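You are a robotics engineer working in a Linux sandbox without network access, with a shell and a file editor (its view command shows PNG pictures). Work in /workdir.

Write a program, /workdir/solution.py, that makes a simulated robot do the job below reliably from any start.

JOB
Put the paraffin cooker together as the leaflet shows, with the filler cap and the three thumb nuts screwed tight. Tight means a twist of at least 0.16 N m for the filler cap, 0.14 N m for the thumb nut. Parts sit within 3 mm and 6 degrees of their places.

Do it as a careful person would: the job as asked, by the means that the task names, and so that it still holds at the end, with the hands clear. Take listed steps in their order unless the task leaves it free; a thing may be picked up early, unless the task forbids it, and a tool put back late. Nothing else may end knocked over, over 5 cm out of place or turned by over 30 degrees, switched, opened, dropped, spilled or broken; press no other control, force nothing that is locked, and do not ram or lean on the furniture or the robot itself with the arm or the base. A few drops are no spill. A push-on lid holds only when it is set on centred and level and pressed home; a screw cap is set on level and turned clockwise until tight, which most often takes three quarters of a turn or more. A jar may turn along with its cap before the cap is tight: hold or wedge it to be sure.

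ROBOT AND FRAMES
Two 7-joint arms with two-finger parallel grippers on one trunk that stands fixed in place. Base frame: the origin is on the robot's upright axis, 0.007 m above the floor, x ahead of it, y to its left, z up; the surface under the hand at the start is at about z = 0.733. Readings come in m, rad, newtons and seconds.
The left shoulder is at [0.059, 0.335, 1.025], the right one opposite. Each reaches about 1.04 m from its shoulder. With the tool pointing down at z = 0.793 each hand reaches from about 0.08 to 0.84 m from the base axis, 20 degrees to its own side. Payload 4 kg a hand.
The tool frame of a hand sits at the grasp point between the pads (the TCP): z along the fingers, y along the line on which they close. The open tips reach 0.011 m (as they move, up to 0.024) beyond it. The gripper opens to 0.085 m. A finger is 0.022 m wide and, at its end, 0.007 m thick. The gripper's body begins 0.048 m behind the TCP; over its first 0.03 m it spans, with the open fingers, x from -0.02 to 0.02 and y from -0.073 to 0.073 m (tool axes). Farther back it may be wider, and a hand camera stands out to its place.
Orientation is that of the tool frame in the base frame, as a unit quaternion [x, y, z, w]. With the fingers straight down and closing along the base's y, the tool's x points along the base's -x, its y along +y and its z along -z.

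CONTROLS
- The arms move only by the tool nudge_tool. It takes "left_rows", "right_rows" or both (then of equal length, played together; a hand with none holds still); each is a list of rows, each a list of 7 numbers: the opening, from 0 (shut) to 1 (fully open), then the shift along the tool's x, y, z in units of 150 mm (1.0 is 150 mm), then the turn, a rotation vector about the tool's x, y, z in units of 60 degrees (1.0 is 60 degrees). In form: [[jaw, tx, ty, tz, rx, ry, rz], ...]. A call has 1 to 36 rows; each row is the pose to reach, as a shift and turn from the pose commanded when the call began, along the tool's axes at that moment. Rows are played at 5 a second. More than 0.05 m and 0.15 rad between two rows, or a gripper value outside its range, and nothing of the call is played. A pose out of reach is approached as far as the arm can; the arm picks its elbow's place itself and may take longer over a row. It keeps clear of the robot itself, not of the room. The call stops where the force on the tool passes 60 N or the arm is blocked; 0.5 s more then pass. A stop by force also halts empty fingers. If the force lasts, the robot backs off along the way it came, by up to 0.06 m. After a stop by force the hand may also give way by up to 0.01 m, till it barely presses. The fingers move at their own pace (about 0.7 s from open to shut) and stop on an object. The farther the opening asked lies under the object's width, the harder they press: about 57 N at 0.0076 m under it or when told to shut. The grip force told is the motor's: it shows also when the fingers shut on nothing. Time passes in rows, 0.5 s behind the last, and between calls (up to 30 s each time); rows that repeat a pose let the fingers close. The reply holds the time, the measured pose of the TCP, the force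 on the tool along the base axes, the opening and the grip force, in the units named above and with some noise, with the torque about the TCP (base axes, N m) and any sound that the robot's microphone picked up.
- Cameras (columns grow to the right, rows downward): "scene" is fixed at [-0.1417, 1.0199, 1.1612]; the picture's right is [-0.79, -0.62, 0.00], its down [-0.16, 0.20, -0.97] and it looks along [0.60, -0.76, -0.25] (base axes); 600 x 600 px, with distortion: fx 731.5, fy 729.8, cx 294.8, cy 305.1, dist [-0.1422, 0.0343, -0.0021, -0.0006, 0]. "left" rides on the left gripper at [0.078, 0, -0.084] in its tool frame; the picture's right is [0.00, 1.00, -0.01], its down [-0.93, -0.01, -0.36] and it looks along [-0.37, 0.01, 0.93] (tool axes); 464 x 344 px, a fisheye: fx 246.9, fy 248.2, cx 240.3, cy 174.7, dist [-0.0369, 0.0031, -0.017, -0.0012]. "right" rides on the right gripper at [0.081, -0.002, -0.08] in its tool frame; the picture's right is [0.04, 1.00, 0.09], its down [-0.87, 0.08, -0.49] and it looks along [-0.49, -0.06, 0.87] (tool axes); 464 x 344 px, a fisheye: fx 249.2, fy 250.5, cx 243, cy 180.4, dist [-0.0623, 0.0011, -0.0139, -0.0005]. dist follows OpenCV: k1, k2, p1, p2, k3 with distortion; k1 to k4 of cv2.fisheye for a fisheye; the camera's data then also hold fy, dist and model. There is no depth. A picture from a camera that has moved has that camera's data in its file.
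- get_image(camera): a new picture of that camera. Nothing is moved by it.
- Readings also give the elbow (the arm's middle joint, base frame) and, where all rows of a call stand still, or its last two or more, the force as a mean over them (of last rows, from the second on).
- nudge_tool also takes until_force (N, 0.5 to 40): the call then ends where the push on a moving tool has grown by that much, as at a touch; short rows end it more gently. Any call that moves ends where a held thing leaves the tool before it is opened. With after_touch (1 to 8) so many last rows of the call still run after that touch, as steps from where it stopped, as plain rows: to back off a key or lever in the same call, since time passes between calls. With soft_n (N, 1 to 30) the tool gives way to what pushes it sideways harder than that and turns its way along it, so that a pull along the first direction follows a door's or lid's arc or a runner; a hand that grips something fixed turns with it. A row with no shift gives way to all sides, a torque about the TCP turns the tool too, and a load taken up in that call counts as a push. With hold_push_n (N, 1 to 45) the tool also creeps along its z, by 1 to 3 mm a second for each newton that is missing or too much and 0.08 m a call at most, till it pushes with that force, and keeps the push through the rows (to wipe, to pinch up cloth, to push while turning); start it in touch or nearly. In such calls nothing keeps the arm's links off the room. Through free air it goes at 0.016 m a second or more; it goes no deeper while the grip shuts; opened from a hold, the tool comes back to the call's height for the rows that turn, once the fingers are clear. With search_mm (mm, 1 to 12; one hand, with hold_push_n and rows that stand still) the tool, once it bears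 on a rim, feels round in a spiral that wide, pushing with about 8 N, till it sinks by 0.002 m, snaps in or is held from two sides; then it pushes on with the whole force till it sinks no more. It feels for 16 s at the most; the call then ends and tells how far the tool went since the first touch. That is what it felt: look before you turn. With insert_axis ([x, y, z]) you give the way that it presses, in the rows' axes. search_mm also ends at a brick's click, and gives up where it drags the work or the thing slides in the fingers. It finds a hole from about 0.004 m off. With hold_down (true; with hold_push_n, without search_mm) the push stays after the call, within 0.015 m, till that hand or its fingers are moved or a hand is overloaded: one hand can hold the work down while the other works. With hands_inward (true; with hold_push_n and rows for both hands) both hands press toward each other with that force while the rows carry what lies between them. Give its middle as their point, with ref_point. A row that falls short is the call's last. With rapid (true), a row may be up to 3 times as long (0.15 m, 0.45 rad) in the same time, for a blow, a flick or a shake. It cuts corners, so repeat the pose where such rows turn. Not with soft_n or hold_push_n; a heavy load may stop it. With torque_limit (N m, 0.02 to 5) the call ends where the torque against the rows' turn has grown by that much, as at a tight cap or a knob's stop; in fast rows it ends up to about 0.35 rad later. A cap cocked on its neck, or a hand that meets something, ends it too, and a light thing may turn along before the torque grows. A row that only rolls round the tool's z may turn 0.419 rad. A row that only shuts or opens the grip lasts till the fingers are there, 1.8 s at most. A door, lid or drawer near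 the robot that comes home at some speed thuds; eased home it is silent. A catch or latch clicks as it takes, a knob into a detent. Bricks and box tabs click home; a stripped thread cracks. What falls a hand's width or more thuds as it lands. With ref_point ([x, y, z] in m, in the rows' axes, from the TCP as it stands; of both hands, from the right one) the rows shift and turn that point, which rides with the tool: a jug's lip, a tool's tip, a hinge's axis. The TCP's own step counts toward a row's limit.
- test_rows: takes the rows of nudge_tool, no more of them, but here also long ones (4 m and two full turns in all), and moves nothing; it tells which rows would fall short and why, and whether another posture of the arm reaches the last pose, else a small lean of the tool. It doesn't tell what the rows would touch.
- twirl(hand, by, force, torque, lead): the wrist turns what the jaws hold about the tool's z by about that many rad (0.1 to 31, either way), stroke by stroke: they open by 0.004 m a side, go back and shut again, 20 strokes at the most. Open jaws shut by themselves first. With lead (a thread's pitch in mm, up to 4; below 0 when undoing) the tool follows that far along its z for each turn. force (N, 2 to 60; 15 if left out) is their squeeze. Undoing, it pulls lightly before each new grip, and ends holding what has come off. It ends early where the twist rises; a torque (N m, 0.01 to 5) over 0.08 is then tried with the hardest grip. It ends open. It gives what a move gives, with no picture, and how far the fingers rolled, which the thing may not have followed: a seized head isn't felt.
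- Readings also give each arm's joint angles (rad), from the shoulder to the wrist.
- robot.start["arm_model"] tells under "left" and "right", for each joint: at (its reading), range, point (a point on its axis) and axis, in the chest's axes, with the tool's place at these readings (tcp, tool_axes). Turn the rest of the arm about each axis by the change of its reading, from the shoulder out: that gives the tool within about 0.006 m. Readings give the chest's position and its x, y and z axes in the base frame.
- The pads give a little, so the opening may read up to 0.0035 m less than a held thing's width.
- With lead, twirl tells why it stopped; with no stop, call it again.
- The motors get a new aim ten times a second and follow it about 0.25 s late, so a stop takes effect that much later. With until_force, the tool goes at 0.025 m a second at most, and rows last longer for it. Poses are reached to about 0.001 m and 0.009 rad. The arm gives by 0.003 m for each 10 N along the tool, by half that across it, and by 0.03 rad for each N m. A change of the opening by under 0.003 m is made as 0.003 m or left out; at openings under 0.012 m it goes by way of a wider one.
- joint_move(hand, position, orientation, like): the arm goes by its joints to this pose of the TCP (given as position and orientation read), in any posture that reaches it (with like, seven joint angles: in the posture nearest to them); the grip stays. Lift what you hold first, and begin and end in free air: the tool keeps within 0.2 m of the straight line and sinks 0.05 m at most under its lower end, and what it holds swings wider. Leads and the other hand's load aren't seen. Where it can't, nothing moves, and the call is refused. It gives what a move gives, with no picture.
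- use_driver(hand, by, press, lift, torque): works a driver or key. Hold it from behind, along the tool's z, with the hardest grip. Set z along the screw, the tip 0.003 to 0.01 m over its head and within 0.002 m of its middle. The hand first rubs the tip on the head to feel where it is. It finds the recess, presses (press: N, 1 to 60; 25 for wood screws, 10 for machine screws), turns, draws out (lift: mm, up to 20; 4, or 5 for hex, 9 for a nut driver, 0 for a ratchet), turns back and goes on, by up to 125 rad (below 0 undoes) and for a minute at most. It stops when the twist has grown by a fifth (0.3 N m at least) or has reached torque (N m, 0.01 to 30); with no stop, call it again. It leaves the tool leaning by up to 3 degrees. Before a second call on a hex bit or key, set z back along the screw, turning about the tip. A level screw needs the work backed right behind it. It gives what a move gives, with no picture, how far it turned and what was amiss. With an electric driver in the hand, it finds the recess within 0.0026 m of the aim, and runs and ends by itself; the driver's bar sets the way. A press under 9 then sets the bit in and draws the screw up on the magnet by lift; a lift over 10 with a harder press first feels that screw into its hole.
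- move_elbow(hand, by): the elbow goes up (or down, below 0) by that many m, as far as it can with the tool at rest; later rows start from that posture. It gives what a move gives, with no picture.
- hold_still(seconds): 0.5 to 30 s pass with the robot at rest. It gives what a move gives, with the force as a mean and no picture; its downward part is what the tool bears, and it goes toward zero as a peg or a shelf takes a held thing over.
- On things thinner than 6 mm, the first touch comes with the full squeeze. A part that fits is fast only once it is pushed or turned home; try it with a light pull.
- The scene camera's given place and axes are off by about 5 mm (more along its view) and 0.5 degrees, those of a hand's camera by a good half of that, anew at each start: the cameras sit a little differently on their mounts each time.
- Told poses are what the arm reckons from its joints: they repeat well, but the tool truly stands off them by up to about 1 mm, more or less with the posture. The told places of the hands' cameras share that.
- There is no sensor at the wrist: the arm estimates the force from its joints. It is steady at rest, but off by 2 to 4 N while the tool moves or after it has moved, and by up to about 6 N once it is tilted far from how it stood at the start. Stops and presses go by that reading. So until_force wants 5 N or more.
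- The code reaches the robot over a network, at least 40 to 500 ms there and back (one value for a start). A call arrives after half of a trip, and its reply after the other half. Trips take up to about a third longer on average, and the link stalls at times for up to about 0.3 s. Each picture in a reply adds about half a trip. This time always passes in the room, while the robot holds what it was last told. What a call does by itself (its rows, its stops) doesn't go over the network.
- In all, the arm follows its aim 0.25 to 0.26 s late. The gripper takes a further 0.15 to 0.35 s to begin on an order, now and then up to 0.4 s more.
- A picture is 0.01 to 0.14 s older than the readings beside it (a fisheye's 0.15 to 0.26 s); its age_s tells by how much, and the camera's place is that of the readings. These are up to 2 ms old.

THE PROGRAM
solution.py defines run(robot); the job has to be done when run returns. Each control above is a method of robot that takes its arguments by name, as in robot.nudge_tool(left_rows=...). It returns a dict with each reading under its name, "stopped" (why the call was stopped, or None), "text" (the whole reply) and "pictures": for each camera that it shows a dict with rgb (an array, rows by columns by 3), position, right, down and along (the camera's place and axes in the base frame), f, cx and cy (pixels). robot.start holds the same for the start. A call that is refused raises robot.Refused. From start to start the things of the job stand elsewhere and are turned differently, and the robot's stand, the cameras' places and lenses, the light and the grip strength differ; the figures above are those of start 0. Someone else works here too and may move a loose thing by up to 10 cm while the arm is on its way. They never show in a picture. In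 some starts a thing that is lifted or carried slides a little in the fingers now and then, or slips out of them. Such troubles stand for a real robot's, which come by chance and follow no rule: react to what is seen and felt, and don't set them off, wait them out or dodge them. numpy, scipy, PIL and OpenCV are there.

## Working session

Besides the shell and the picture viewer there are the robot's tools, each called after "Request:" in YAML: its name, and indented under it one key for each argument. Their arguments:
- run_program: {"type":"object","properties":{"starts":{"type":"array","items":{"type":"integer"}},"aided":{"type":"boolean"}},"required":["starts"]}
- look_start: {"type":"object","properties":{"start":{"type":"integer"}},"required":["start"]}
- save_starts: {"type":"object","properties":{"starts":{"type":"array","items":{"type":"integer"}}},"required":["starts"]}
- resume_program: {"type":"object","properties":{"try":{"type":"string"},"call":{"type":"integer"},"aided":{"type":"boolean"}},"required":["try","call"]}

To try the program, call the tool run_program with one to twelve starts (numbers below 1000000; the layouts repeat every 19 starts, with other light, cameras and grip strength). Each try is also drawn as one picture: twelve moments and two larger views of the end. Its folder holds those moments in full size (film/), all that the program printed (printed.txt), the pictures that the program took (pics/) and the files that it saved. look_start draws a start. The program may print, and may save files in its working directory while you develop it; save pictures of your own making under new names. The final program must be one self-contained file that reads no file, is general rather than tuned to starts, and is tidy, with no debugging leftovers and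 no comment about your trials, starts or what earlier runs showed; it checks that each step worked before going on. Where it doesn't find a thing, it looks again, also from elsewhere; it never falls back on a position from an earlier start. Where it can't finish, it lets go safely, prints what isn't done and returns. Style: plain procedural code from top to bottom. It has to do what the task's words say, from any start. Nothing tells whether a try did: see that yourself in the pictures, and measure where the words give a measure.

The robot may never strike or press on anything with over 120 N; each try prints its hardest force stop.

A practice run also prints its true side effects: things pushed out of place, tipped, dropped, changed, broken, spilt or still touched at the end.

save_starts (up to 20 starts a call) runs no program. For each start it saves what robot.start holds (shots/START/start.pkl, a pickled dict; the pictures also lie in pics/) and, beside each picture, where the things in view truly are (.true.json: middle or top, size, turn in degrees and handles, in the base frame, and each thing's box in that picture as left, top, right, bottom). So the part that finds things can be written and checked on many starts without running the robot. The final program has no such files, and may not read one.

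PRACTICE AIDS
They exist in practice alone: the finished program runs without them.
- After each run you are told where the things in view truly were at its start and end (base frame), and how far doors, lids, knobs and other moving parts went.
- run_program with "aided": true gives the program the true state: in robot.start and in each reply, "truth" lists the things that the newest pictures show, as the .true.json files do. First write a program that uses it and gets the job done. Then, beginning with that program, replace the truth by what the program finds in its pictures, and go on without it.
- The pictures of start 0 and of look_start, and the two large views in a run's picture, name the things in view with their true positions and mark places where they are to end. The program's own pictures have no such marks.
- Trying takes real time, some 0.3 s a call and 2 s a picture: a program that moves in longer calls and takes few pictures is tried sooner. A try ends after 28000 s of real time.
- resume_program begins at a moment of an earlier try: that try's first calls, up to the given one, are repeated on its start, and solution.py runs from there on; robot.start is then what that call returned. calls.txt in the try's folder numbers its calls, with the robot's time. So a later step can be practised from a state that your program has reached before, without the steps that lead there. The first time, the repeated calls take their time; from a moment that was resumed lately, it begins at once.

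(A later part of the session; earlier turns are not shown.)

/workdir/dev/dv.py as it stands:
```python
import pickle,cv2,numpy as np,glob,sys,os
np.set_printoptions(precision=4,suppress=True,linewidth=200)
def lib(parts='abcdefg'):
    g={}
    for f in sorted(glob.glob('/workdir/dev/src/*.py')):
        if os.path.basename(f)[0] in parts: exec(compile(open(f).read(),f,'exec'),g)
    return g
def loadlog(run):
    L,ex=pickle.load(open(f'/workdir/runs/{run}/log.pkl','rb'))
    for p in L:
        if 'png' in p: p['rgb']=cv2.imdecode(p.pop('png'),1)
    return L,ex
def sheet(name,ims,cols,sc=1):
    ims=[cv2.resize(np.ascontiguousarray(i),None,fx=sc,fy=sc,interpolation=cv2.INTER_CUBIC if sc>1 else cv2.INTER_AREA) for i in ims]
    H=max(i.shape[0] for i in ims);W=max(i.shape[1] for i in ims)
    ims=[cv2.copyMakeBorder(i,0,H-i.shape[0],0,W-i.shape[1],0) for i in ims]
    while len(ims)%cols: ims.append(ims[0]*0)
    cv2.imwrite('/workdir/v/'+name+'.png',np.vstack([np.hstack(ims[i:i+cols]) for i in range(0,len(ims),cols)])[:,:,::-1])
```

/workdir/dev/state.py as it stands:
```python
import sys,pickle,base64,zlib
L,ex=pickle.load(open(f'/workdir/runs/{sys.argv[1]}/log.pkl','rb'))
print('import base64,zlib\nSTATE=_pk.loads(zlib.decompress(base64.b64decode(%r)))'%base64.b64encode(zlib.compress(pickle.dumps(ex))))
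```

Request:
run_program:
  starts: [38,39,42,43,44,48,49,50,51,52,53,54]
  aided: true

```text
start 38: the program crashed; ended at 474 s after 254 calls; force stops 0; side effects: para wick3 is still touched; picture: runs/015_start38/film.png
truly, at the start (base frame, m): paraffin cooker tank middle [0.644, 0.046, 0.814], turned 7.0 degrees; wick middle [0.64, -0.202, 0.752], turned -90.0 degrees; wick middle [0.626, -0.405, 0.752], turned 96.0 degrees; wick middle [0.573, -0.392, 0.752], turned -31.0 degrees; wick middle [0.61, -0.171, 0.752], turned -165.0 degrees; wick middle [0.422, -0.112, 0.752], turned 111.0 degrees; wick middle [0.658, -0.331, 0.752], turned 21.0 degrees; narrow burner sleeve middle [0.48, -0.101, 0.772], turned -88.0 degrees; wide burner sleeve middle [0.878, -0.129, 0.772], turned 108.0 degrees; cooker chimney middle [0.757, -0.386, 0.774], turned -166.0 degrees; flame spreader middle [0.616, -0.25, 0.745], turned -117.0 degrees; pot stand middle [0.607, 0.298, 0.746], turned 171.0 degrees; spacer middle [0.42, 0.342, 0.787], turned -1.0 degrees; spacer middle [0.424, 0.284, 0.787], turned 26.0 degrees; spacer middle [0.459, 0.254, 0.787], turned 61.0 degrees; filler cap middle [0.466, -0.026, 0.74], turned -142.0 degrees
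truly, at the end (base frame, m): paraffin cooker tank middle [0.644, 0.049, 0.814], turned 4.0 degrees; wick middle [0.64, -0.202, 0.752], turned -90.0 degrees; wick middle [0.626, -0.405, 0.752], turned 96.0 degrees; wick middle [0.573, -0.392, 0.752], turned -31.0 degrees; wick middle [0.6, -0.111, 0.854], turned -155.0 degrees; wick middle [0.68, 0.052, 0.813], turned 117.0 degrees; wick middle [0.664, 0.02, 0.813], turned 106.0 degrees; narrow burner sleeve middle [0.48, -0.101, 0.772], turned -88.0 degrees; wide burner sleeve middle [0.878, -0.129, 0.772], turned 108.0 degrees; cooker chimney middle [0.757, -0.386, 0.774], turned -166.0 degrees; flame spreader middle [0.616, -0.25, 0.745], turned -117.0 degrees; pot stand middle [0.607, 0.298, 0.746], turned 171.0 degrees; spacer middle [0.42, 0.342, 0.787], turned -1.0 degrees; spacer middle [0.424, 0.284, 0.787], turned 26.0 degrees; spacer middle [0.459, 0.254, 0.787], turned 61.0 degrees; filler cap middle [0.65, -0.032, 0.798], turned 169.0 degrees
cap turned 9.7 stiff 3
Trouble: the wick does not sit in the fingers as it should.
Trouble: the left arm did not get where it should.
Trouble: the left arm did not get where it should.
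Stopped: trying again did not help. Not done: wick, wick, wick, wick, narrow sleeve, wide sleeve, chimney, spreader, spacer, spacer, spacer, stand, nut, nut, nut
Traceback (most recent call last):
  File "solution.py", line 1390, in <lambda>
    g=globals()[name]; globals()[name]=lambda *a,**k: f(g,*a,**k)
                                                      ~^^^^^^^^^^
  File "solution.py", line 1429, in _guard
    try: g(_Robot(robot))
         ~^^^^^^^^^^^^^^^
  File "solution.py", line 1348, in run
    let_go(job)
    ~~~~~~^^^^^
  File "solution.py", line 1390, in <lambda>
    g=globals()[name]; globals()[name]=lambda *a,**k: f(g,*a,**k)
                                                      ~^^^^^^^^^^
  File "solution.py", line 1423, in _f
    try: return g(job,*a)
                ~^^^^^^^^
  File "solution.py", line 1281, in let_go
    travel(job, hand, goal)
    ~~~~~~^^^^^^^^^^^^^^^^^
  File "solution.py", line 667, in travel
    raise Trouble(f"the {hand} arm did not get where it should")
<run_path>.Trouble: the left arm did not get where it should

start 39: the program ran to its end; ended at 1072 s after 573 calls; force stops 0; side effects: none; picture: runs/015_start39/film.png
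truly, at the start (base frame, m): paraffin cooker tank middle [0.543, -0.066, 0.836], turned 163.0 degrees; wick middle [0.306, -0.111, 0.77], turned 169.0 degrees; wick middle [0.38, -0.145, 0.77], turned 2.0 degrees; wick middle [0.544, -0.349, 0.77], turned 155.0 degrees; wick middle [0.298, -0.198, 0.77], turned -21.0 degrees; wick middle [0.459, -0.517, 0.77], turned 67.0 degrees; wick middle [0.505, -0.567, 0.77], turned -135.0 degrees; narrow burner sleeve middle [0.459, -0.298, 0.791], turned -68.0 degrees; wide burner sleeve middle [0.629, -0.561, 0.791], turned -24.0 degrees; cooker chimney middle [0.706, -0.343, 0.792], turned 88.0 degrees; flame spreader middle [0.461, -0.392, 0.762], turned 23.0 degrees; pot stand middle [0.698, 0.188, 0.764], turned 153.0 degrees; spacer middle [0.363, 0.235, 0.806], turned 63.0 degrees; spacer middle [0.362, 0.194, 0.806], turned 125.0 degrees; spacer middle [0.374, 0.149, 0.806], turned -169.0 degrees; filler cap middle [0.643, -0.452, 0.757], turned 58.0 degrees
truly, at the end (base frame, m): paraffin cooker tank middle [0.546, -0.065, 0.836], turned 158.0 degrees; wick middle [0.551, -0.103, 0.834], turned 158.0 degrees; narrow burner sleeve middle [0.545, -0.065, 0.852], turned -70.0 degrees; wide burner sleeve middle [0.545, -0.065, 0.852], turned 55.0 degrees; cooker chimney middle [0.546, -0.065, 0.853], turned 145.0 degrees; flame spreader middle [0.545, -0.065, 0.898], turned 51.0 degrees; pot stand middle [0.545, -0.068, 0.914], turned 158.0 degrees; spacer middle [0.632, -0.053, 0.855], turned 30.0 degrees; spacer middle [0.512, -0.146, 0.855], turned 84.0 degrees; spacer middle [0.491, 0.004, 0.855], turned -161.0 degrees; filler cap middle [0.578, 0.015, 0.818], turned -48.0 degrees; thumb nut middle [0.633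, -0.053, 0.922], turned 20.0 degrees; thumb nut middle [0.491, 0.004, 0.922], turned -13.0 degrees; thumb nut middle [0.513, -0.147, 0.922], turned -89.0 degrees; wick rack middle [0.339, -0.367, 0.762], turned -72.0 degrees
cap turned 8.4 stiff 3

start 42: the program ran to its end; ended at 1237 s after 732 calls; force stops 0; side effects: none; picture: runs/015_start42/film.png
truly, at the start (base frame, m): paraffin cooker tank middle [0.708, 0.06, 0.817], turned -89.0 degrees; wick middle [0.704, -0.244, 0.752], turned 96.0 degrees; wick middle [0.65, -0.21, 0.752], turned 118.0 degrees; wick middle [0.488, 0.129, 0.752], turned -73.0 degrees; wick middle [0.687, -0.067, 0.752], turned 72.0 degrees; wick middle [0.631, -0.119, 0.752], turned -18.0 degrees; wick middle [0.634, -0.274, 0.752], turned 98.0 degrees; narrow burner sleeve middle [0.537, 0.029, 0.773], turned 96.0 degrees; wide burner sleeve middle [0.818, -0.163, 0.773], turned 127.0 degrees; cooker chimney middle [0.826, -0.392, 0.774], turned -137.0 degrees; flame spreader middle [0.703, -0.356, 0.744], turned -143.0 degrees; pot stand middle [0.648, 0.466, 0.746], turned -156.0 degrees; spacer middle [0.5, 0.408, 0.788], turned -129.0 degrees; spacer middle [0.5, 0.371, 0.788], turned -33.0 degrees; spacer middle [0.509, 0.316, 0.788], turned -118.0 degrees; filler cap middle [0.684, -0.162, 0.739], turned -59.0 degrees
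truly, at the end (base frame, m): paraffin cooker tank middle [0.714, 0.068, 0.817], turned -147.0 degrees; wick middle [0.841, 0.017, 0.738], turned -84.0 degrees; narrow burner sleeve middle [0.715, 0.068, 0.833], turned 129.0 degrees; wide burner sleeve middle [0.714, 0.068, 0.833], turned 139.0 degrees; cooker chimney middle [0.715, 0.068, 0.835], turned -87.0 degrees; flame spreader middle [0.715, 0.068, 0.879], turned -170.0 degrees; pot stand middle [0.712, 0.068, 0.895], turned 93.0 degrees; spacer middle [0.754, 0.146, 0.837], turned -176.0 degrees; spacer middle [0.761, -0.006, 0.837], turned -148.0 degrees; spacer middle [0.626, 0.064, 0.837], turned -75.0 degrees; filler cap middle [0.668, 0.14, 0.8], turned 126.0 degrees; thumb nut middle [0.755, 0.146, 0.901], turned 164.0 degrees; thumb nut middle [0.761, -0.006, 0.901], turned -23.0 degrees; thumb nut middle [0.627, 0.064, 0.901], turned -111.0 degrees
cap turned 9.2 stiff 3
Trouble: the nut slipped out of the fingers.

start 43: the program ran to its end; ended at 1024 s after 582 calls; force stops 0; side effects: none; picture: runs/015_start43/film.png
truly, at the start (base frame, m): paraffin cooker tank middle [0.669, 0.074, 0.827], turned -94.0 degrees; wick middle [0.818, 0.036, 0.764], turned -28.0 degrees; wick middle [0.623, -0.34, 0.764], turned -70.0 degrees; wick middle [0.579, -0.317, 0.764], turned 59.0 degrees; wick middle [0.695, -0.12, 0.764], turned 76.0 degrees; wick middle [0.469, 0.016, 0.764], turned 170.0 degrees; wick middle [0.471, -0.243, 0.764], turned 11.0 degrees; narrow burner sleeve middle [0.625, -0.066, 0.784], turned -2.0 degrees; wide burner sleeve middle [0.805, -0.099, 0.784], turned 166.0 degrees; cooker chimney middle [0.898, -0.317, 0.786], turned -167.0 degrees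; flame spreader middle [0.643, -0.235, 0.756], turned 35.0 degrees; pot stand middle [0.683, 0.306, 0.758], turned 180.0 degrees; spacer middle [0.475, 0.48, 0.799], turned 142.0 degrees; spacer middle [0.486, 0.435, 0.799], turned 17.0 degrees; spacer middle [0.483, 0.376, 0.799], turned 174.0 degrees; filler cap middle [0.617, -0.144, 0.752], turned 61.0 degrees
truly, at the end (base frame, m): paraffin cooker tank middle [0.67, 0.075, 0.827], turned -44.0 degrees; wick middle [0.643, 0.1, 0.825], turned 111.0 degrees; wick middle [0.662, 0.039, 0.825], turned -163.0 degrees; wick middle [0.696, 0.049, 0.825], turned 8.0 degrees; narrow burner sleeve middle [0.67, 0.075, 0.842], turned 47.0 degrees; wide burner sleeve middle [0.67, 0.075, 0.842], turned 162.0 degrees; cooker chimney middle [0.67, 0.075, 0.844], turned -150.0 degrees; flame spreader middle [0.67, 0.075, 0.887], turned 11.0 degrees; pot stand middle [0.668, 0.075, 0.903], turned 76.0 degrees; spacer middle [0.587, 0.095, 0.846], turned 110.0 degrees; spacer middle [0.728, 0.136, 0.846], turned -36.0 degrees; spacer middle [0.694, -0.007, 0.846], turned 49.0 degrees; filler cap middle [0.613, 0.015, 0.81], turned -93.0 degrees; thumb nut middle [0.694, -0.006, 0.908], turned 22.0 degrees; thumb nut middle [0.728, 0.136, 0.908], turned -159.0 degrees; thumb nut middle [0.589, 0.094, 0.911], turned -6.0 degrees
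cap turned 9.7 stiff 3

start 44: the program ran to its end; ended at 963 s after 467 calls; force stops 0; side effects: none; picture: runs/015_start44/film.png
truly, at the start (base frame, m): paraffin cooker tank middle [0.663, -0.069, 0.829], turned 83.0 degrees; wick middle [0.518, -0.481, 0.762], turned 177.0 degrees; wick middle [0.42, -0.097, 0.762], turned -98.0 degrees; wick middle [0.505, -0.377, 0.762], turned -3.0 degrees; wick middle [0.747, -0.222, 0.762], turned -79.0 degrees; wick middle [0.529, -0.171, 0.762], turned -23.0 degrees; wick middle [0.362, -0.291, 0.762], turned 46.0 degrees; narrow burner sleeve middle [0.521, 0.057, 0.784], turned -53.0 degrees; wide burner sleeve middle [0.597, -0.502, 0.784], turned -31.0 degrees; cooker chimney middle [0.684, -0.314, 0.785], turned -19.0 degrees; flame spreader middle [0.545, -0.286, 0.754], turned -19.0 degrees; pot stand middle [0.708, 0.171, 0.756], turned 91.0 degrees; spacer middle [0.582, 0.392, 0.799], turned -132.0 degrees; spacer middle [0.547, 0.347, 0.799], turned -125.0 degrees; spacer middle [0.542, 0.288, 0.799], turned -136.0 degrees; filler cap middle [0.355, -0.337, 0.749], turned -111.0 degrees
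truly, at the end (base frame, m): paraffin cooker tank middle [0.67, 0.042, 0.829], turned 32.0 degrees; wick middle [0.518, -0.481, 0.762], turned 177.0 degrees; wick middle [0.42, -0.097, 0.762], turned -98.0 degrees; wick middle [0.505, -0.377, 0.762], turned -3.0 degrees; wick middle [0.747, -0.222, 0.762], turned -79.0 degrees; wick middle [0.529, -0.171, 0.762], turned -23.0 degrees; wick middle [0.362, -0.291, 0.762], turned 46.0 degrees; narrow burner sleeve middle [0.521, 0.057, 0.784], turned -53.0 degrees; wide burner sleeve middle [0.597, -0.502, 0.784], turned -31.0 degrees; cooker chimney middle [0.684, -0.314, 0.785], turned -19.0 degrees; flame spreader middle [0.545, -0.286, 0.754], turned -19.0 degrees; pot stand middle [0.71, 0.238, 0.756], turned 70.0 degrees; spacer middle [0.582, 0.392, 0.799], turned -132.0 degrees; spacer middle [0.547, 0.347, 0.799], turned -125.0 degrees; spacer middle [0.542, 0.288, 0.799], turned -136.0 degrees; filler cap middle [0.717, -0.032, 0.816], turned -60.0 degrees
Trouble: the fingers met something beside the cap.
Trouble: the fingers met something beside the cap.
Trouble: the tank did not turn as it should.
Trouble: the tank did not turn as it should.
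Trouble: the tank did not turn as it should.
Stopped: trying again did not help. Not done: wick, wick, wick, wick, wick, wick, narrow sleeve, wide sleeve, chimney, spreader, spacer, spacer, spacer, stand, nut, nut, nut

start 48: the program ran to its end; ended at 1019 s after 607 calls; force stops 0; side effects: none; picture: runs/015_start48/film.png
truly, at the start (base frame, m): paraffin cooker tank middle [0.431, 0.076, 0.817], turned -4.0 degrees; wick middle [0.476, -0.06, 0.754], turned -22.0 degrees; wick middle [0.667, -0.046, 0.754], turned 165.0 degrees; wick middle [0.699, -0.231, 0.754], turned -32.0 degrees; wick middle [0.486, -0.162, 0.754], turned 127.0 degrees; wick middle [0.612, 0.071, 0.754], turned -33.0 degrees; wick middle [0.497, -0.291, 0.754], turned 16.0 degrees; narrow burner sleeve middle [0.719, -0.09, 0.774], turned 173.0 degrees; wide burner sleeve middle [0.908, -0.111, 0.774], turned -173.0 degrees; cooker chimney middle [0.736, 0.065, 0.775], turned -92.0 degrees; flame spreader middle [0.576, -0.293, 0.746], turned 70.0 degrees; pot stand middle [0.59, 0.33, 0.748], turned 84.0 degrees; spacer middle [0.425, 0.441, 0.789], turned 46.0 degrees; spacer middle [0.392, 0.436, 0.789], turned -52.0 degrees; spacer middle [0.398, 0.377, 0.789], turned 87.0 degrees; filler cap middle [0.622, -0.063, 0.742], turned -53.0 degrees
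truly, at the end (base frame, m): paraffin cooker tank middle [0.434, 0.076, 0.817], turned -4.0 degrees; wick middle [0.418, 0.108, 0.815], turned 61.0 degrees; narrow burner sleeve middle [0.434, 0.075, 0.832], turned -171.0 degrees; wide burner sleeve middle [0.434, 0.075, 0.832], turned -110.0 degrees; cooker chimney middle [0.434, 0.076, 0.834], turned -85.0 degrees; flame spreader middle [0.434, 0.075, 0.877], turned 125.0 degrees; pot stand middle [0.435, 0.078, 0.892], turned -4.0 degrees; spacer middle [0.44, 0.16, 0.835], turned -30.0 degrees; spacer middle [0.358, 0.038, 0.835], turned -79.0 degrees; spacer middle [0.504, 0.028, 0.835], turned 43.0 degrees; filler cap middle [0.428, -0.007, 0.8], turned 161.0 degrees; thumb nut middle [0.504, 0.028, 0.899], turned -123.0 degrees; thumb nut middle [0.44, 0.16, 0.899], turned 168.0 degrees; thumb nut middle [0.358, 0.039, 0.899], turned -171.0 degrees; peg board middle [0.396, 0.373, 0.75], turned -102.0 degrees
cap turned 10.1 stiff 3

start 49: the program ran to its end; ended at 266 s after 141 calls; force stops 0; side effects: none; picture: runs/015_start49/film.png
truly, at the start (base frame, m): paraffin cooker tank middle [0.575, 0.194, 0.825], turned 24.0 degrees; wick middle [0.445, 0.013, 0.758], turned -140.0 degrees; wick middle [0.513, 0.01, 0.758], turned -101.0 degrees; wick middle [0.493, 0.044, 0.758], turned -158.0 degrees; wick middle [0.398, -0.237, 0.744], turned -172.0 degrees; wick middle [0.459, -0.059, 0.758], turned 134.0 degrees; wick middle [0.61, -0.259, 0.758], turned 94.0 degrees; narrow burner sleeve middle [0.64, -0.033, 0.779], turned 46.0 degrees; wide burner sleeve middle [0.765, 0.056, 0.779], turned 76.0 degrees; cooker chimney middle [0.7, -0.132, 0.781], turned -72.0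 degrees; flame spreader middle [0.385, 0.189, 0.75], turned -177.0 degrees; pot stand middle [0.553, 0.497, 0.752], turned -103.0 degrees; spacer middle [0.302, 0.527, 0.795], turned 30.0 degrees; spacer middle [0.317, 0.478, 0.795], turned 157.0 degrees; spacer middle [0.327, 0.445, 0.795], turned 136.0 degrees; filler cap middle [0.716, -0.266, 0.745], turned 170.0 degrees
truly, at the end (base frame, m): paraffin cooker tank middle [0.575, 0.194, 0.825], turned 24.0 degrees; wick middle [0.445, 0.013, 0.758], turned -140.0 degrees; wick middle [0.513, 0.01, 0.758], turned -101.0 degrees; wick middle [0.493, 0.044, 0.758], turned -158.0 degrees; wick middle [0.398, -0.237, 0.744], turned -172.0 degrees; wick middle [0.459, -0.059, 0.758], turned 134.0 degrees; wick middle [0.61, -0.259, 0.758], turned 94.0 degrees; narrow burner sleeve middle [0.64, -0.033, 0.779], turned 46.0 degrees; wide burner sleeve middle [0.765, 0.056, 0.779], turned 76.0 degrees; cooker chimney middle [0.7, -0.132, 0.781], turned -72.0 degrees; flame spreader middle [0.385, 0.189, 0.75], turned -177.0 degrees; pot stand middle [0.553, 0.497, 0.752], turned -103.0 degrees; spacer middle [0.317, 0.478, 0.795], turned 157.0 degrees; spacer middle [0.327, 0.445, 0.795], turned 136.0 degrees; filler cap middle [0.716, -0.266, 0.745], turned 170.0 degrees; thumb nut middle [0.294, 0.328, 0.745], turned 12.0 degrees
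Stopped: the left arm did not get where it should. Not done: cap, wick, wick, wick, wick, wick, wick, narrow sleeve, wide sleeve, chimney, spreader, spacer, spacer, spacer, stand, nut, nut, nut

start 50: the program ran to its end; ended at 1951 s after 1083 calls; force stops 0; side effects: none; picture: runs/015_start50/film.png
truly, at the start (base frame, m): paraffin cooker tank middle [0.557, 0.156, 0.831], turned -72.0 degrees; wick middle [0.438, 0.097, 0.766], turned -121.0 degrees; wick middle [0.63, -0.185, 0.766], turned -106.0 degrees; wick middle [0.749, 0.095, 0.766], turned 152.0 degrees; wick middle [0.66, -0.222, 0.766], turned -170.0 degrees; wick middle [0.435, 0.04, 0.766], turned 115.0 degrees; wick middle [0.573, -0.177, 0.766], turned 66.0 degrees; narrow burner sleeve middle [0.556, 0.0, 0.786], turned -40.0 degrees; wide burner sleeve middle [0.927, -0.19, 0.786], turned 71.0 degrees; cooker chimney middle [0.73, -0.03, 0.788], turned -85.0 degrees; flame spreader middle [0.795, -0.121, 0.758], turned -177.0 degrees; pot stand middle [0.57, 0.465, 0.759], turned -149.0 degrees; spacer middle [0.348, 0.51, 0.801], turned -97.0 degrees; spacer middle [0.376, 0.462, 0.801], turned 14.0 degrees; spacer middle [0.398, 0.407, 0.801], turned 118.0 degrees; filler cap middle [0.45, -0.202, 0.753], turned 28.0 degrees
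truly, at the end (base frame, m): paraffin cooker tank middle [0.555, 0.155, 0.831], turned -73.0 degrees; wick middle [0.592, 0.147, 0.829], turned -155.0 degrees; wick middle [0.566, 0.119, 0.829], turned -89.0 degrees; wick middle [0.736, 0.115, 0.752], turned -150.0 degrees; wick middle [0.637, -0.234, 0.752], turned -62.0 degrees; wick middle [0.529, 0.127, 0.829], turned 132.0 degrees; wick middle [0.58, 0.183, 0.829], turned 4.0 degrees; narrow burner sleeve middle [0.556, 0.0, 0.786], turned -40.0 degrees; wide burner sleeve middle [0.927, -0.19, 0.786], turned 71.0 degrees; cooker chimney middle [0.73, -0.03, 0.788], turned -85.0 degrees; flame spreader middle [0.795, -0.121, 0.758], turned -177.0 degrees; pot stand middle [0.57, 0.465, 0.759], turned -149.0 degrees; spacer middle [0.348, 0.51, 0.801], turned -97.0 degrees; spacer middle [0.376, 0.462, 0.801], turned 14.0 degrees; spacer middle [0.398, 0.407, 0.801], turned 118.0 degrees; filler cap middle [0.473, 0.13, 0.814], turned -158.0 degrees
cap turned 11.1 stiff 3
Trouble: the wick does not go into its place.
Trouble: the wick does not go into its place.
Trouble: no wick is to be seen.
Trouble: no wick is to be seen.
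Trouble: no wick is to be seen.
Stopped: trying again did not help. Not done: wick, wick, narrow sleeve, wide sleeve, chimney, spreader, spacer, spacer, spacer, stand, nut, nut, nut

start 51: the program ran to its end; ended at 581 s after 303 calls; force stops 0; side effects: none; picture: runs/015_start51/film.png
truly, at the start (base frame, m): paraffin cooker tank middle [0.668, 0.03, 0.822], turned 78.0 degrees; wick middle [0.612, -0.089, 0.758], turned 80.0 degrees; wick middle [0.459, -0.209, 0.758], turned 131.0 degrees; wick middle [0.564, -0.286, 0.758], turned 151.0 degrees; wick middle [0.518, 0.059, 0.758], turned -115.0 degrees; wick middle [0.455, -0.277, 0.758], turned 108.0 degrees; wick middle [0.456, -0.392, 0.758], turned 12.0 degrees; narrow burner sleeve middle [0.523, -0.384, 0.779], turned 53.0 degrees; wide burner sleeve middle [0.646, -0.358, 0.779], turned -32.0 degrees; cooker chimney middle [0.845, -0.187, 0.78], turned 27.0 degrees; flame spreader middle [0.714, -0.185, 0.75], turned 71.0 degrees; pot stand middle [0.823, 0.338, 0.752], turned -114.0 degrees; spacer middle [0.568, 0.418, 0.793], turned -60.0 degrees; spacer middle [0.558, 0.383, 0.793], turned -63.0 degrees; spacer middle [0.581, 0.328, 0.793], turned -99.0 degrees; filler cap middle [0.642, -0.187, 0.745], turned -57.0 degrees
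truly, at the end (base frame, m): paraffin cooker tank middle [0.654, 0.112, 0.822], turned 33.0 degrees; wick middle [0.612, -0.089, 0.758], turned 80.0 degrees; wick middle [0.459, -0.209, 0.758], turned 131.0 degrees; wick middle [0.564, -0.286, 0.758], turned 151.0 degrees; wick middle [0.518, 0.059, 0.758], turned -115.0 degrees; wick middle [0.455, -0.277, 0.758], turned 108.0 degrees; wick middle [0.456, -0.392, 0.758], turned 12.0 degrees; narrow burner sleeve middle [0.523, -0.384, 0.779], turned 53.0 degrees; wide burner sleeve middle [0.646, -0.358, 0.779], turned -32.0 degrees; cooker chimney middle [0.845, -0.187, 0.78], turned 27.0 degrees; flame spreader middle [0.714, -0.185, 0.75], turned 71.0 degrees; pot stand middle [0.823, 0.338, 0.752], turned -114.0 degrees; spacer middle [0.568, 0.418, 0.793], turned -60.0 degrees; spacer middle [0.558, 0.383, 0.793], turned -63.0 degrees; spacer middle [0.581, 0.328, 0.793], turned -99.0 degrees; filler cap middle [0.7, 0.041, 0.81], turned -134.0 degrees
Trouble: the tank did not turn as it should.
Trouble: the tank did not turn as it should.
Trouble: the tank did not turn as it should.
Stopped: trying again did not help. Not done: wick, wick, wick, wick, wick, wick, narrow sleeve, wide sleeve, chimney, spreader, spacer, spacer, spacer, stand, nut, nut, nut

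start 52: the program ran to its end; ended at 1217 s after 705 calls; force stops 0; side effects: none; picture: runs/015_start52/film.png
truly, at the start (base frame, m): paraffin cooker tank middle [0.603, 0.157, 0.831], turned -79.0 degrees; wick middle [0.706, -0.336, 0.766], turned -179.0 degrees; wick middle [0.55, -0.363, 0.766], turned 136.0 degrees; wick middle [0.591, -0.319, 0.766], turned -102.0 degrees; wick middle [0.428, 0.145, 0.766], turned 19.0 degrees; wick middle [0.511, -0.094, 0.773], turned -33.0 degrees; wick middle [0.455, -0.112, 0.773], turned -95.0 degrees; narrow burner sleeve middle [0.452, 0.075, 0.787], turned -153.0 degrees; wide burner sleeve middle [0.76, -0.222, 0.787], turned -165.0 degrees; cooker chimney middle [0.695, -0.056, 0.789], turned -75.0 degrees; flame spreader middle [0.609, -0.15, 0.759], turned -91.0 degrees; pot stand middle [0.583, 0.435, 0.76], turned 10.0 degrees; spacer middle [0.359, 0.43, 0.802], turned -105.0 degrees; spacer middle [0.361, 0.394, 0.802], turned 68.0 degrees; spacer middle [0.397, 0.333, 0.802], turned -36.0 degrees; filler cap middle [0.63, -0.276, 0.754], turned -159.0 degrees
truly, at the end (base frame, m): paraffin cooker tank middle [0.607, 0.137, 0.831], turned -75.0 degrees; wick middle [0.643, 0.127, 0.829], turned 30.0 degrees; narrow burner sleeve middle [0.607, 0.137, 0.847], turned -168.0 degrees; wide burner sleeve middle [0.608, 0.137, 0.847], turned -120.0 degrees; cooker chimney middle [0.608, 0.137, 0.849], turned -49.0 degrees; flame spreader middle [0.608, 0.137, 0.893], turned -77.0 degrees; pot stand middle [0.606, 0.139, 0.909], turned 45.0 degrees; spacer middle [0.546, 0.198, 0.851], turned -142.0 degrees; spacer middle [0.691, 0.159, 0.851], turned -27.0 degrees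; spacer middle [0.585, 0.052, 0.851], turned -117.0 degrees; filler cap middle [0.525, 0.114, 0.814], turned -56.0 degrees; thumb nut middle [0.586, 0.052, 0.918], turned -171.0 degrees; thumb nut middle [0.545, 0.198, 0.915], turned 93.0 degrees; thumb nut middle [0.691, 0.159, 0.915], turned 77.0 degrees; peg board middle [0.385, 0.324, 0.762], turned -74.0 degrees
Trouble: the tank did not turn as it should.
cap turned 11.5 stiff 3

start 53: the program ran to its end; ended at 1246 s after 747 calls; force stops 0; side effects: none; picture: runs/015_start53/film.png
truly, at the start (base frame, m): paraffin cooker tank middle [0.611, -0.024, 0.826], turned -91.0 degrees; wick middle [0.553, -0.351, 0.762], turned -170.0 degrees; wick middle [0.488, -0.327, 0.762], turned -90.0 degrees; wick middle [0.442, -0.321, 0.762], turned -31.0 degrees; wick middle [0.658, -0.345, 0.762], turned -110.0 degrees; wick middle [0.519, -0.335, 0.762], turned 104.0 degrees; wick middle [0.386, -0.075, 0.762], turned -141.0 degrees; narrow burner sleeve middle [0.498, -0.217, 0.783], turned -55.0 degrees; wide burner sleeve middle [0.635, -0.413, 0.783], turned -96.0 degrees; cooker chimney middle [0.621, -0.262, 0.784], turned 85.0 degrees; flame spreader middle [0.386, -0.476, 0.755], turned 166.0 degrees; pot stand middle [0.718, 0.324, 0.756], turned 4.0 degrees; spacer middle [0.534, 0.366, 0.798], turned -42.0 degrees; spacer middle [0.528, 0.334, 0.798], turned 48.0 degrees; spacer middle [0.503, 0.318, 0.798], turned -81.0 degrees; filler cap middle [0.738, -0.334, 0.75], turned 93.0 degrees
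truly, at the end (base frame, m): paraffin cooker tank middle [0.613, -0.026, 0.826], turned -39.0 degrees; wick middle [0.619, 0.011, 0.824], turned -159.0 degrees; wick middle [0.647, -0.012, 0.824], turned -80.0 degrees; wick middle [0.583, -0.002, 0.824], turned 10.0 degrees; wick middle [0.578, -0.039, 0.824], turned 4.0 degrees; narrow burner sleeve middle [0.612, -0.026, 0.842], turned -65.0 degrees; wide burner sleeve middle [0.613, -0.025, 0.842], turned 7.0 degrees; cooker chimney middle [0.614, -0.025, 0.844], turned 119.0 degrees; flame spreader middle [0.613, -0.025, 0.888], turned -10.0 degrees; pot stand middle [0.615, -0.024, 0.903], turned -39.0 degrees; spacer middle [0.527, -0.012, 0.845], turned -62.0 degrees; spacer middle [0.668, 0.04, 0.845], turned -1.0 degrees; spacer middle [0.643, -0.106, 0.845], turned 179.0 degrees; filler cap middle [0.559, -0.091, 0.809], turned -55.0 degrees; thumb nut middle [0.643, -0.107, 0.91], turned 71.0 degrees; thumb nut middle [0.528, -0.012, 0.91], turned -96.0 degrees
cap turned 10.6 stiff 3
Trouble: the wide sleeve is no longer where it was.
Trouble: the spreader slipped out of the fingers.

start 54: the program ran to its end; ended at 1693 s after 998 calls; force stops 0; side effects: none; picture: runs/015_start54/film.png
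truly, at the start (base frame, m): paraffin cooker tank middle [0.66, 0.018, 0.83], turned -12.0 degrees; wick middle [0.51, 0.077, 0.763], turned 77.0 degrees; wick middle [0.503, -0.041, 0.763], turned -162.0 degrees; wick middle [0.605, -0.262, 0.763], turned -33.0 degrees; wick middle [0.683, -0.367, 0.763], turned -178.0 degrees; wick middle [0.73, -0.277, 0.763], turned -75.0 degrees; wick middle [0.697, -0.405, 0.763], turned 14.0 degrees; narrow burner sleeve middle [0.829, 0.071, 0.784], turned -155.0 degrees; wide burner sleeve middle [0.783, -0.385, 0.784], turned -84.0 degrees; cooker chimney middle [0.865, -0.088, 0.786], turned 91.0 degrees; flame spreader middle [0.645, -0.153, 0.755], turned -5.0 degrees; pot stand middle [0.725, 0.42, 0.756], turned -9.0 degrees; spacer middle [0.535, 0.42, 0.8], turned -63.0 degrees; spacer middle [0.525, 0.376, 0.8], turned 45.0 degrees; spacer middle [0.502, 0.334, 0.8], turned -64.0 degrees; filler cap middle [0.844, -0.235, 0.75], turned -161.0 degrees
truly, at the end (base frame, m): paraffin cooker tank middle [0.658, 0.024, 0.83], turned -15.0 degrees; wick middle [0.693, 0.014, 0.83], turned 74.0 degrees; wick middle [0.685, 0.051, 0.828], turned -177.0 degrees; wick middle [0.596, -0.271, 0.749], turned -27.0 degrees; wick middle [0.648, 0.061, 0.828], turned -118.0 degrees; wick middle [0.668, -0.014, 0.828], turned -14.0 degrees; wick middle [0.621, 0.034, 0.828], turned 30.0 degrees; narrow burner sleeve middle [0.829, 0.071, 0.784], turned -155.0 degrees; wide burner sleeve middle [0.783, -0.385, 0.784], turned -84.0 degrees; cooker chimney middle [0.865, -0.088, 0.786], turned 91.0 degrees; flame spreader middle [0.645, -0.153, 0.755], turned -5.0 degrees; pot stand middle [0.725, 0.42, 0.756], turned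 -9.0 degrees; spacer middle [0.535, 0.42, 0.8], turned -63.0 degrees; spacer middle [0.525, 0.376, 0.8], turned 45.0 degrees; spacer middle [0.502, 0.334, 0.8], turned -64.0 degrees; filler cap middle [0.635, -0.061, 0.812], turned 78.0 degrees
Trouble: the cap is no longer where it was.
cap turned 10.1 stiff 3
Trouble: the wick does not go into its place.
Trouble: no wick is to be seen.
Trouble: no wick is to be seen.
Trouble: no wick is to be seen.
Stopped: trying again did not help. Not done: wick, narrow sleeve, wide sleeve, chimney, spreader, spacer, spacer, spacer, stand, nut, nut, nut
```

```bash
cd /workdir/dev; wc -l src/*.py logger.py t_*.py dv.py geo.py state.py; cat src/a_motion.py
```

```text
  166 src/a_motion.py
  200 src/b_vision.py
  162 src/c_shapes.py
  226 src/d_plan.py
  208 src/e_find.py
  121 src/f_look.py
  265 src/g_work.py
   84 logger.py
    1 t_full.py
    4 t_nonut.py
   18 dv.py
   59 geo.py
    3 state.py
 1517 total
"""Puts the paraffin cooker together: cap, wicks, sleeves, chimney, spreader, spacers, stand, nuts."""
from types import SimpleNamespace

import cv2
import numpy as np
from scipy.spatial import KDTree
from scipy.spatial.transform import Rotation

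HANDS = ("left", "right")
SIDE = {"left": 1.0, "right": -1.0}
OTHER = {"left": "right", "right": "left"}
UP = np.array([0.0, 0.0, 1.0])
FINGERS_DOWN = np.diag([1.0, -1.0, -1.0])
FULL_OPENING = 0.085
UPPER_ARM, FOREARM, WRIST_TO_TCP = 0.421, 0.314, 0.31
WRIST_REACH, WRIST_BEND, WRIST_ROLL = (0.27, 0.715), (0.3, 1.95), 2.4


class Trouble(Exception):
    """A step did not go as it should."""


# ---------------------------------------------------------------- geometry

def norm(v):
    return float(np.linalg.norm(v))


def wrap(angle):
    return (angle + np.pi) % (2 * np.pi) - np.pi


def heading(angle):
    return np.array([np.cos(angle), np.sin(angle), 0.0])


def bearing(v):
    return float(np.arctan2(v[1], v[0]))


def turn(vector):
    return Rotation.from_rotvec(vector).as_matrix()


def frame(position=(0, 0, 0), rotation=np.eye(3)):
    pose = np.eye(4)
    pose[:3, :3], pose[:3, 3] = rotation, position
    return pose


def inverse(pose):
    return frame(-pose[:3, :3].T @ pose[:3, 3], pose[:3, :3].T)


def apply(pose, points):
    return np.asarray(points) @ pose[:3, :3].T + pose[:3, 3]


def shifted(pose, by):
    return frame(pose[:3, 3] + by, pose[:3, :3])


def difference(pose, other):
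    """The distance and the angle between two poses."""
    return norm((pose - other)[:3, 3]), Rotation.from_matrix(pose[:3, :3] @ other[:3, :3].T).magnitude()


def spun(angle):
    return frame(rotation=turn(angle * UP))


def attitude(yaw, lean=0.0):
    """Tool axes with the camera on the side of yaw and the fingers leaning out that way."""
    return turn(yaw * UP) @ turn([0, -lean, 0]) @ FINGERS_DOWN


# ---------------------------------------------------------------- moving

def measured(job, hand):
    return frame(job.reply[hand + "_position"],
                 Rotation.from_quat(job.reply[hand + "_orientation"]).as_matrix())


def outward(job, hand, point):
    return bearing(point - job.shoulder[hand])


def strain(job, hand, pose):
    """How hard a pose is for the arm: about 0 if easy, infinite if out of its reach."""
    span = apply(pose, [0, 0, -WRIST_TO_TCP]) - job.shoulder[hand]
    length = norm(span)
    if not WRIST_REACH[0] < length < WRIST_REACH[1]:
        return np.inf
    slope = np.arcsin(span[2] / length) - np.arccos(
        (length ** 2 + FOREARM ** 2 - UPPER_ARM ** 2) / (2 * length * FOREARM))
    bend = np.arccos(pose[:3, 2] @ (np.cos(slope) * heading(bearing(span)) + np.sin(slope) * UP))
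    roll = abs(angles(job, hand, pose)[2] - outward(job, hand, pose[:3, 3]))
    if not WRIST_BEND[0] < bend < WRIST_BEND[1] or roll > WRIST_ROLL:
        return np.inf
    return 0.1 * roll ** 2 + 20 * max(length - 0.67, 0) + max(bend - 1.7, 0.7 - bend, 0)


def angles(job, hand, pose):
    """The tool's swing off the vertical and its yaw, on the branch that the wrist can roll through."""
    axis = np.cross(-UP, pose[:3, 2])
    swing = axis / (norm(axis) + 1e-12) * np.arctan2(norm(axis), -pose[2, 2])
    yaw = bearing(turn(-swing) @ pose[:3, 0])
    middle = outward(job, hand, pose[:3, 3])
    return np.array([swing[0], swing[1], middle + wrap(yaw - middle)])


def line(job, hand, start, goal, step=0.04, twist=0.13):
    a, b = angles(job, hand, start), angles(job, hand, goal)
    shift = goal[:3, 3] - start[:3, 3]
    count = int(max(norm(shift) / step, (norm((b - a)[:2]) + abs((b - a)[2])) / twist)) + 1
    poses = []
    for t in np.arange(1, count + 1) / count:
        x, y, yaw = a + (b - a) * t
        poses.append(frame(start[:3, 3] + shift * t, turn([x, y, 0]) @ attitude(yaw)))
    return poses


def play(job, hand, poses, **options):
    """Sends poses as rows, counted from where the tool stands. Tells whether it got to the last."""
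    for first in range(0, len(poses), 36):
        back = inverse(measured(job, hand))
        rows = []
        for pose in poses[first:first + 36]:
            step = back @ pose
            twist = Rotation.from_matrix(step[:3, :3]).as_rotvec()
            rows.append([min(job.jaw[hand] / FULL_OPENING, 1), *step[:3, 3] / 0.15, *twist / (np.pi / 3)])
        job.reply = job.robot.nudge_tool(**{hand + "_rows": np.round(rows, 6).tolist()}, **options)
        part = job.held[hand]
        if part and ("left the tool" in (job.reply["stopped"] or "") or job.reply[hand + "_opening"] < 0.001):
            job.held[hand] = None
            raise Trouble(f"the {part.kind} slipped out of the fingers")
        short, askew = difference(measured(job, hand), pose)
        if job.reply["stopped"] or short > 0.006 or askew > 0.06:
            return False
    return True


def move(job, hand, goal, step=0.04, rest=0, **options):
    return play(job, hand, line(job, hand, measured(job, hand), goal, step) + [goal] * rest, **options)


def rise(job, hand, by, step=0.015):
    move(job, hand, shifted(measured(job, hand), by * UP), step, rest=2)


def set_jaw(job, hand, opening):
    job.jaw[hand] = opening
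    play(job, hand, [measured(job, hand)] * 2)
    return job.reply[hand + "_opening"]


def park_pose(hand):
    return frame([0.30, 0.62 * SIDE[hand], 1.08], attitude(0.85 * SIDE[hand]))


def unwind(job, hand):
    """Parks the arm with its elbow up and its wrist in the middle of its range."""
    pose = park_pose(hand)
    job.reply = job.robot.joint_move(
        hand=hand, position=pose[:3, 3].tolist(), like=[-0.85, 0.2, 0.0, 1.6, 0.0, 1.4, 0.0],
        orientation=Rotation.from_matrix(pose[:3, :3]).as_quat().tolist())
```

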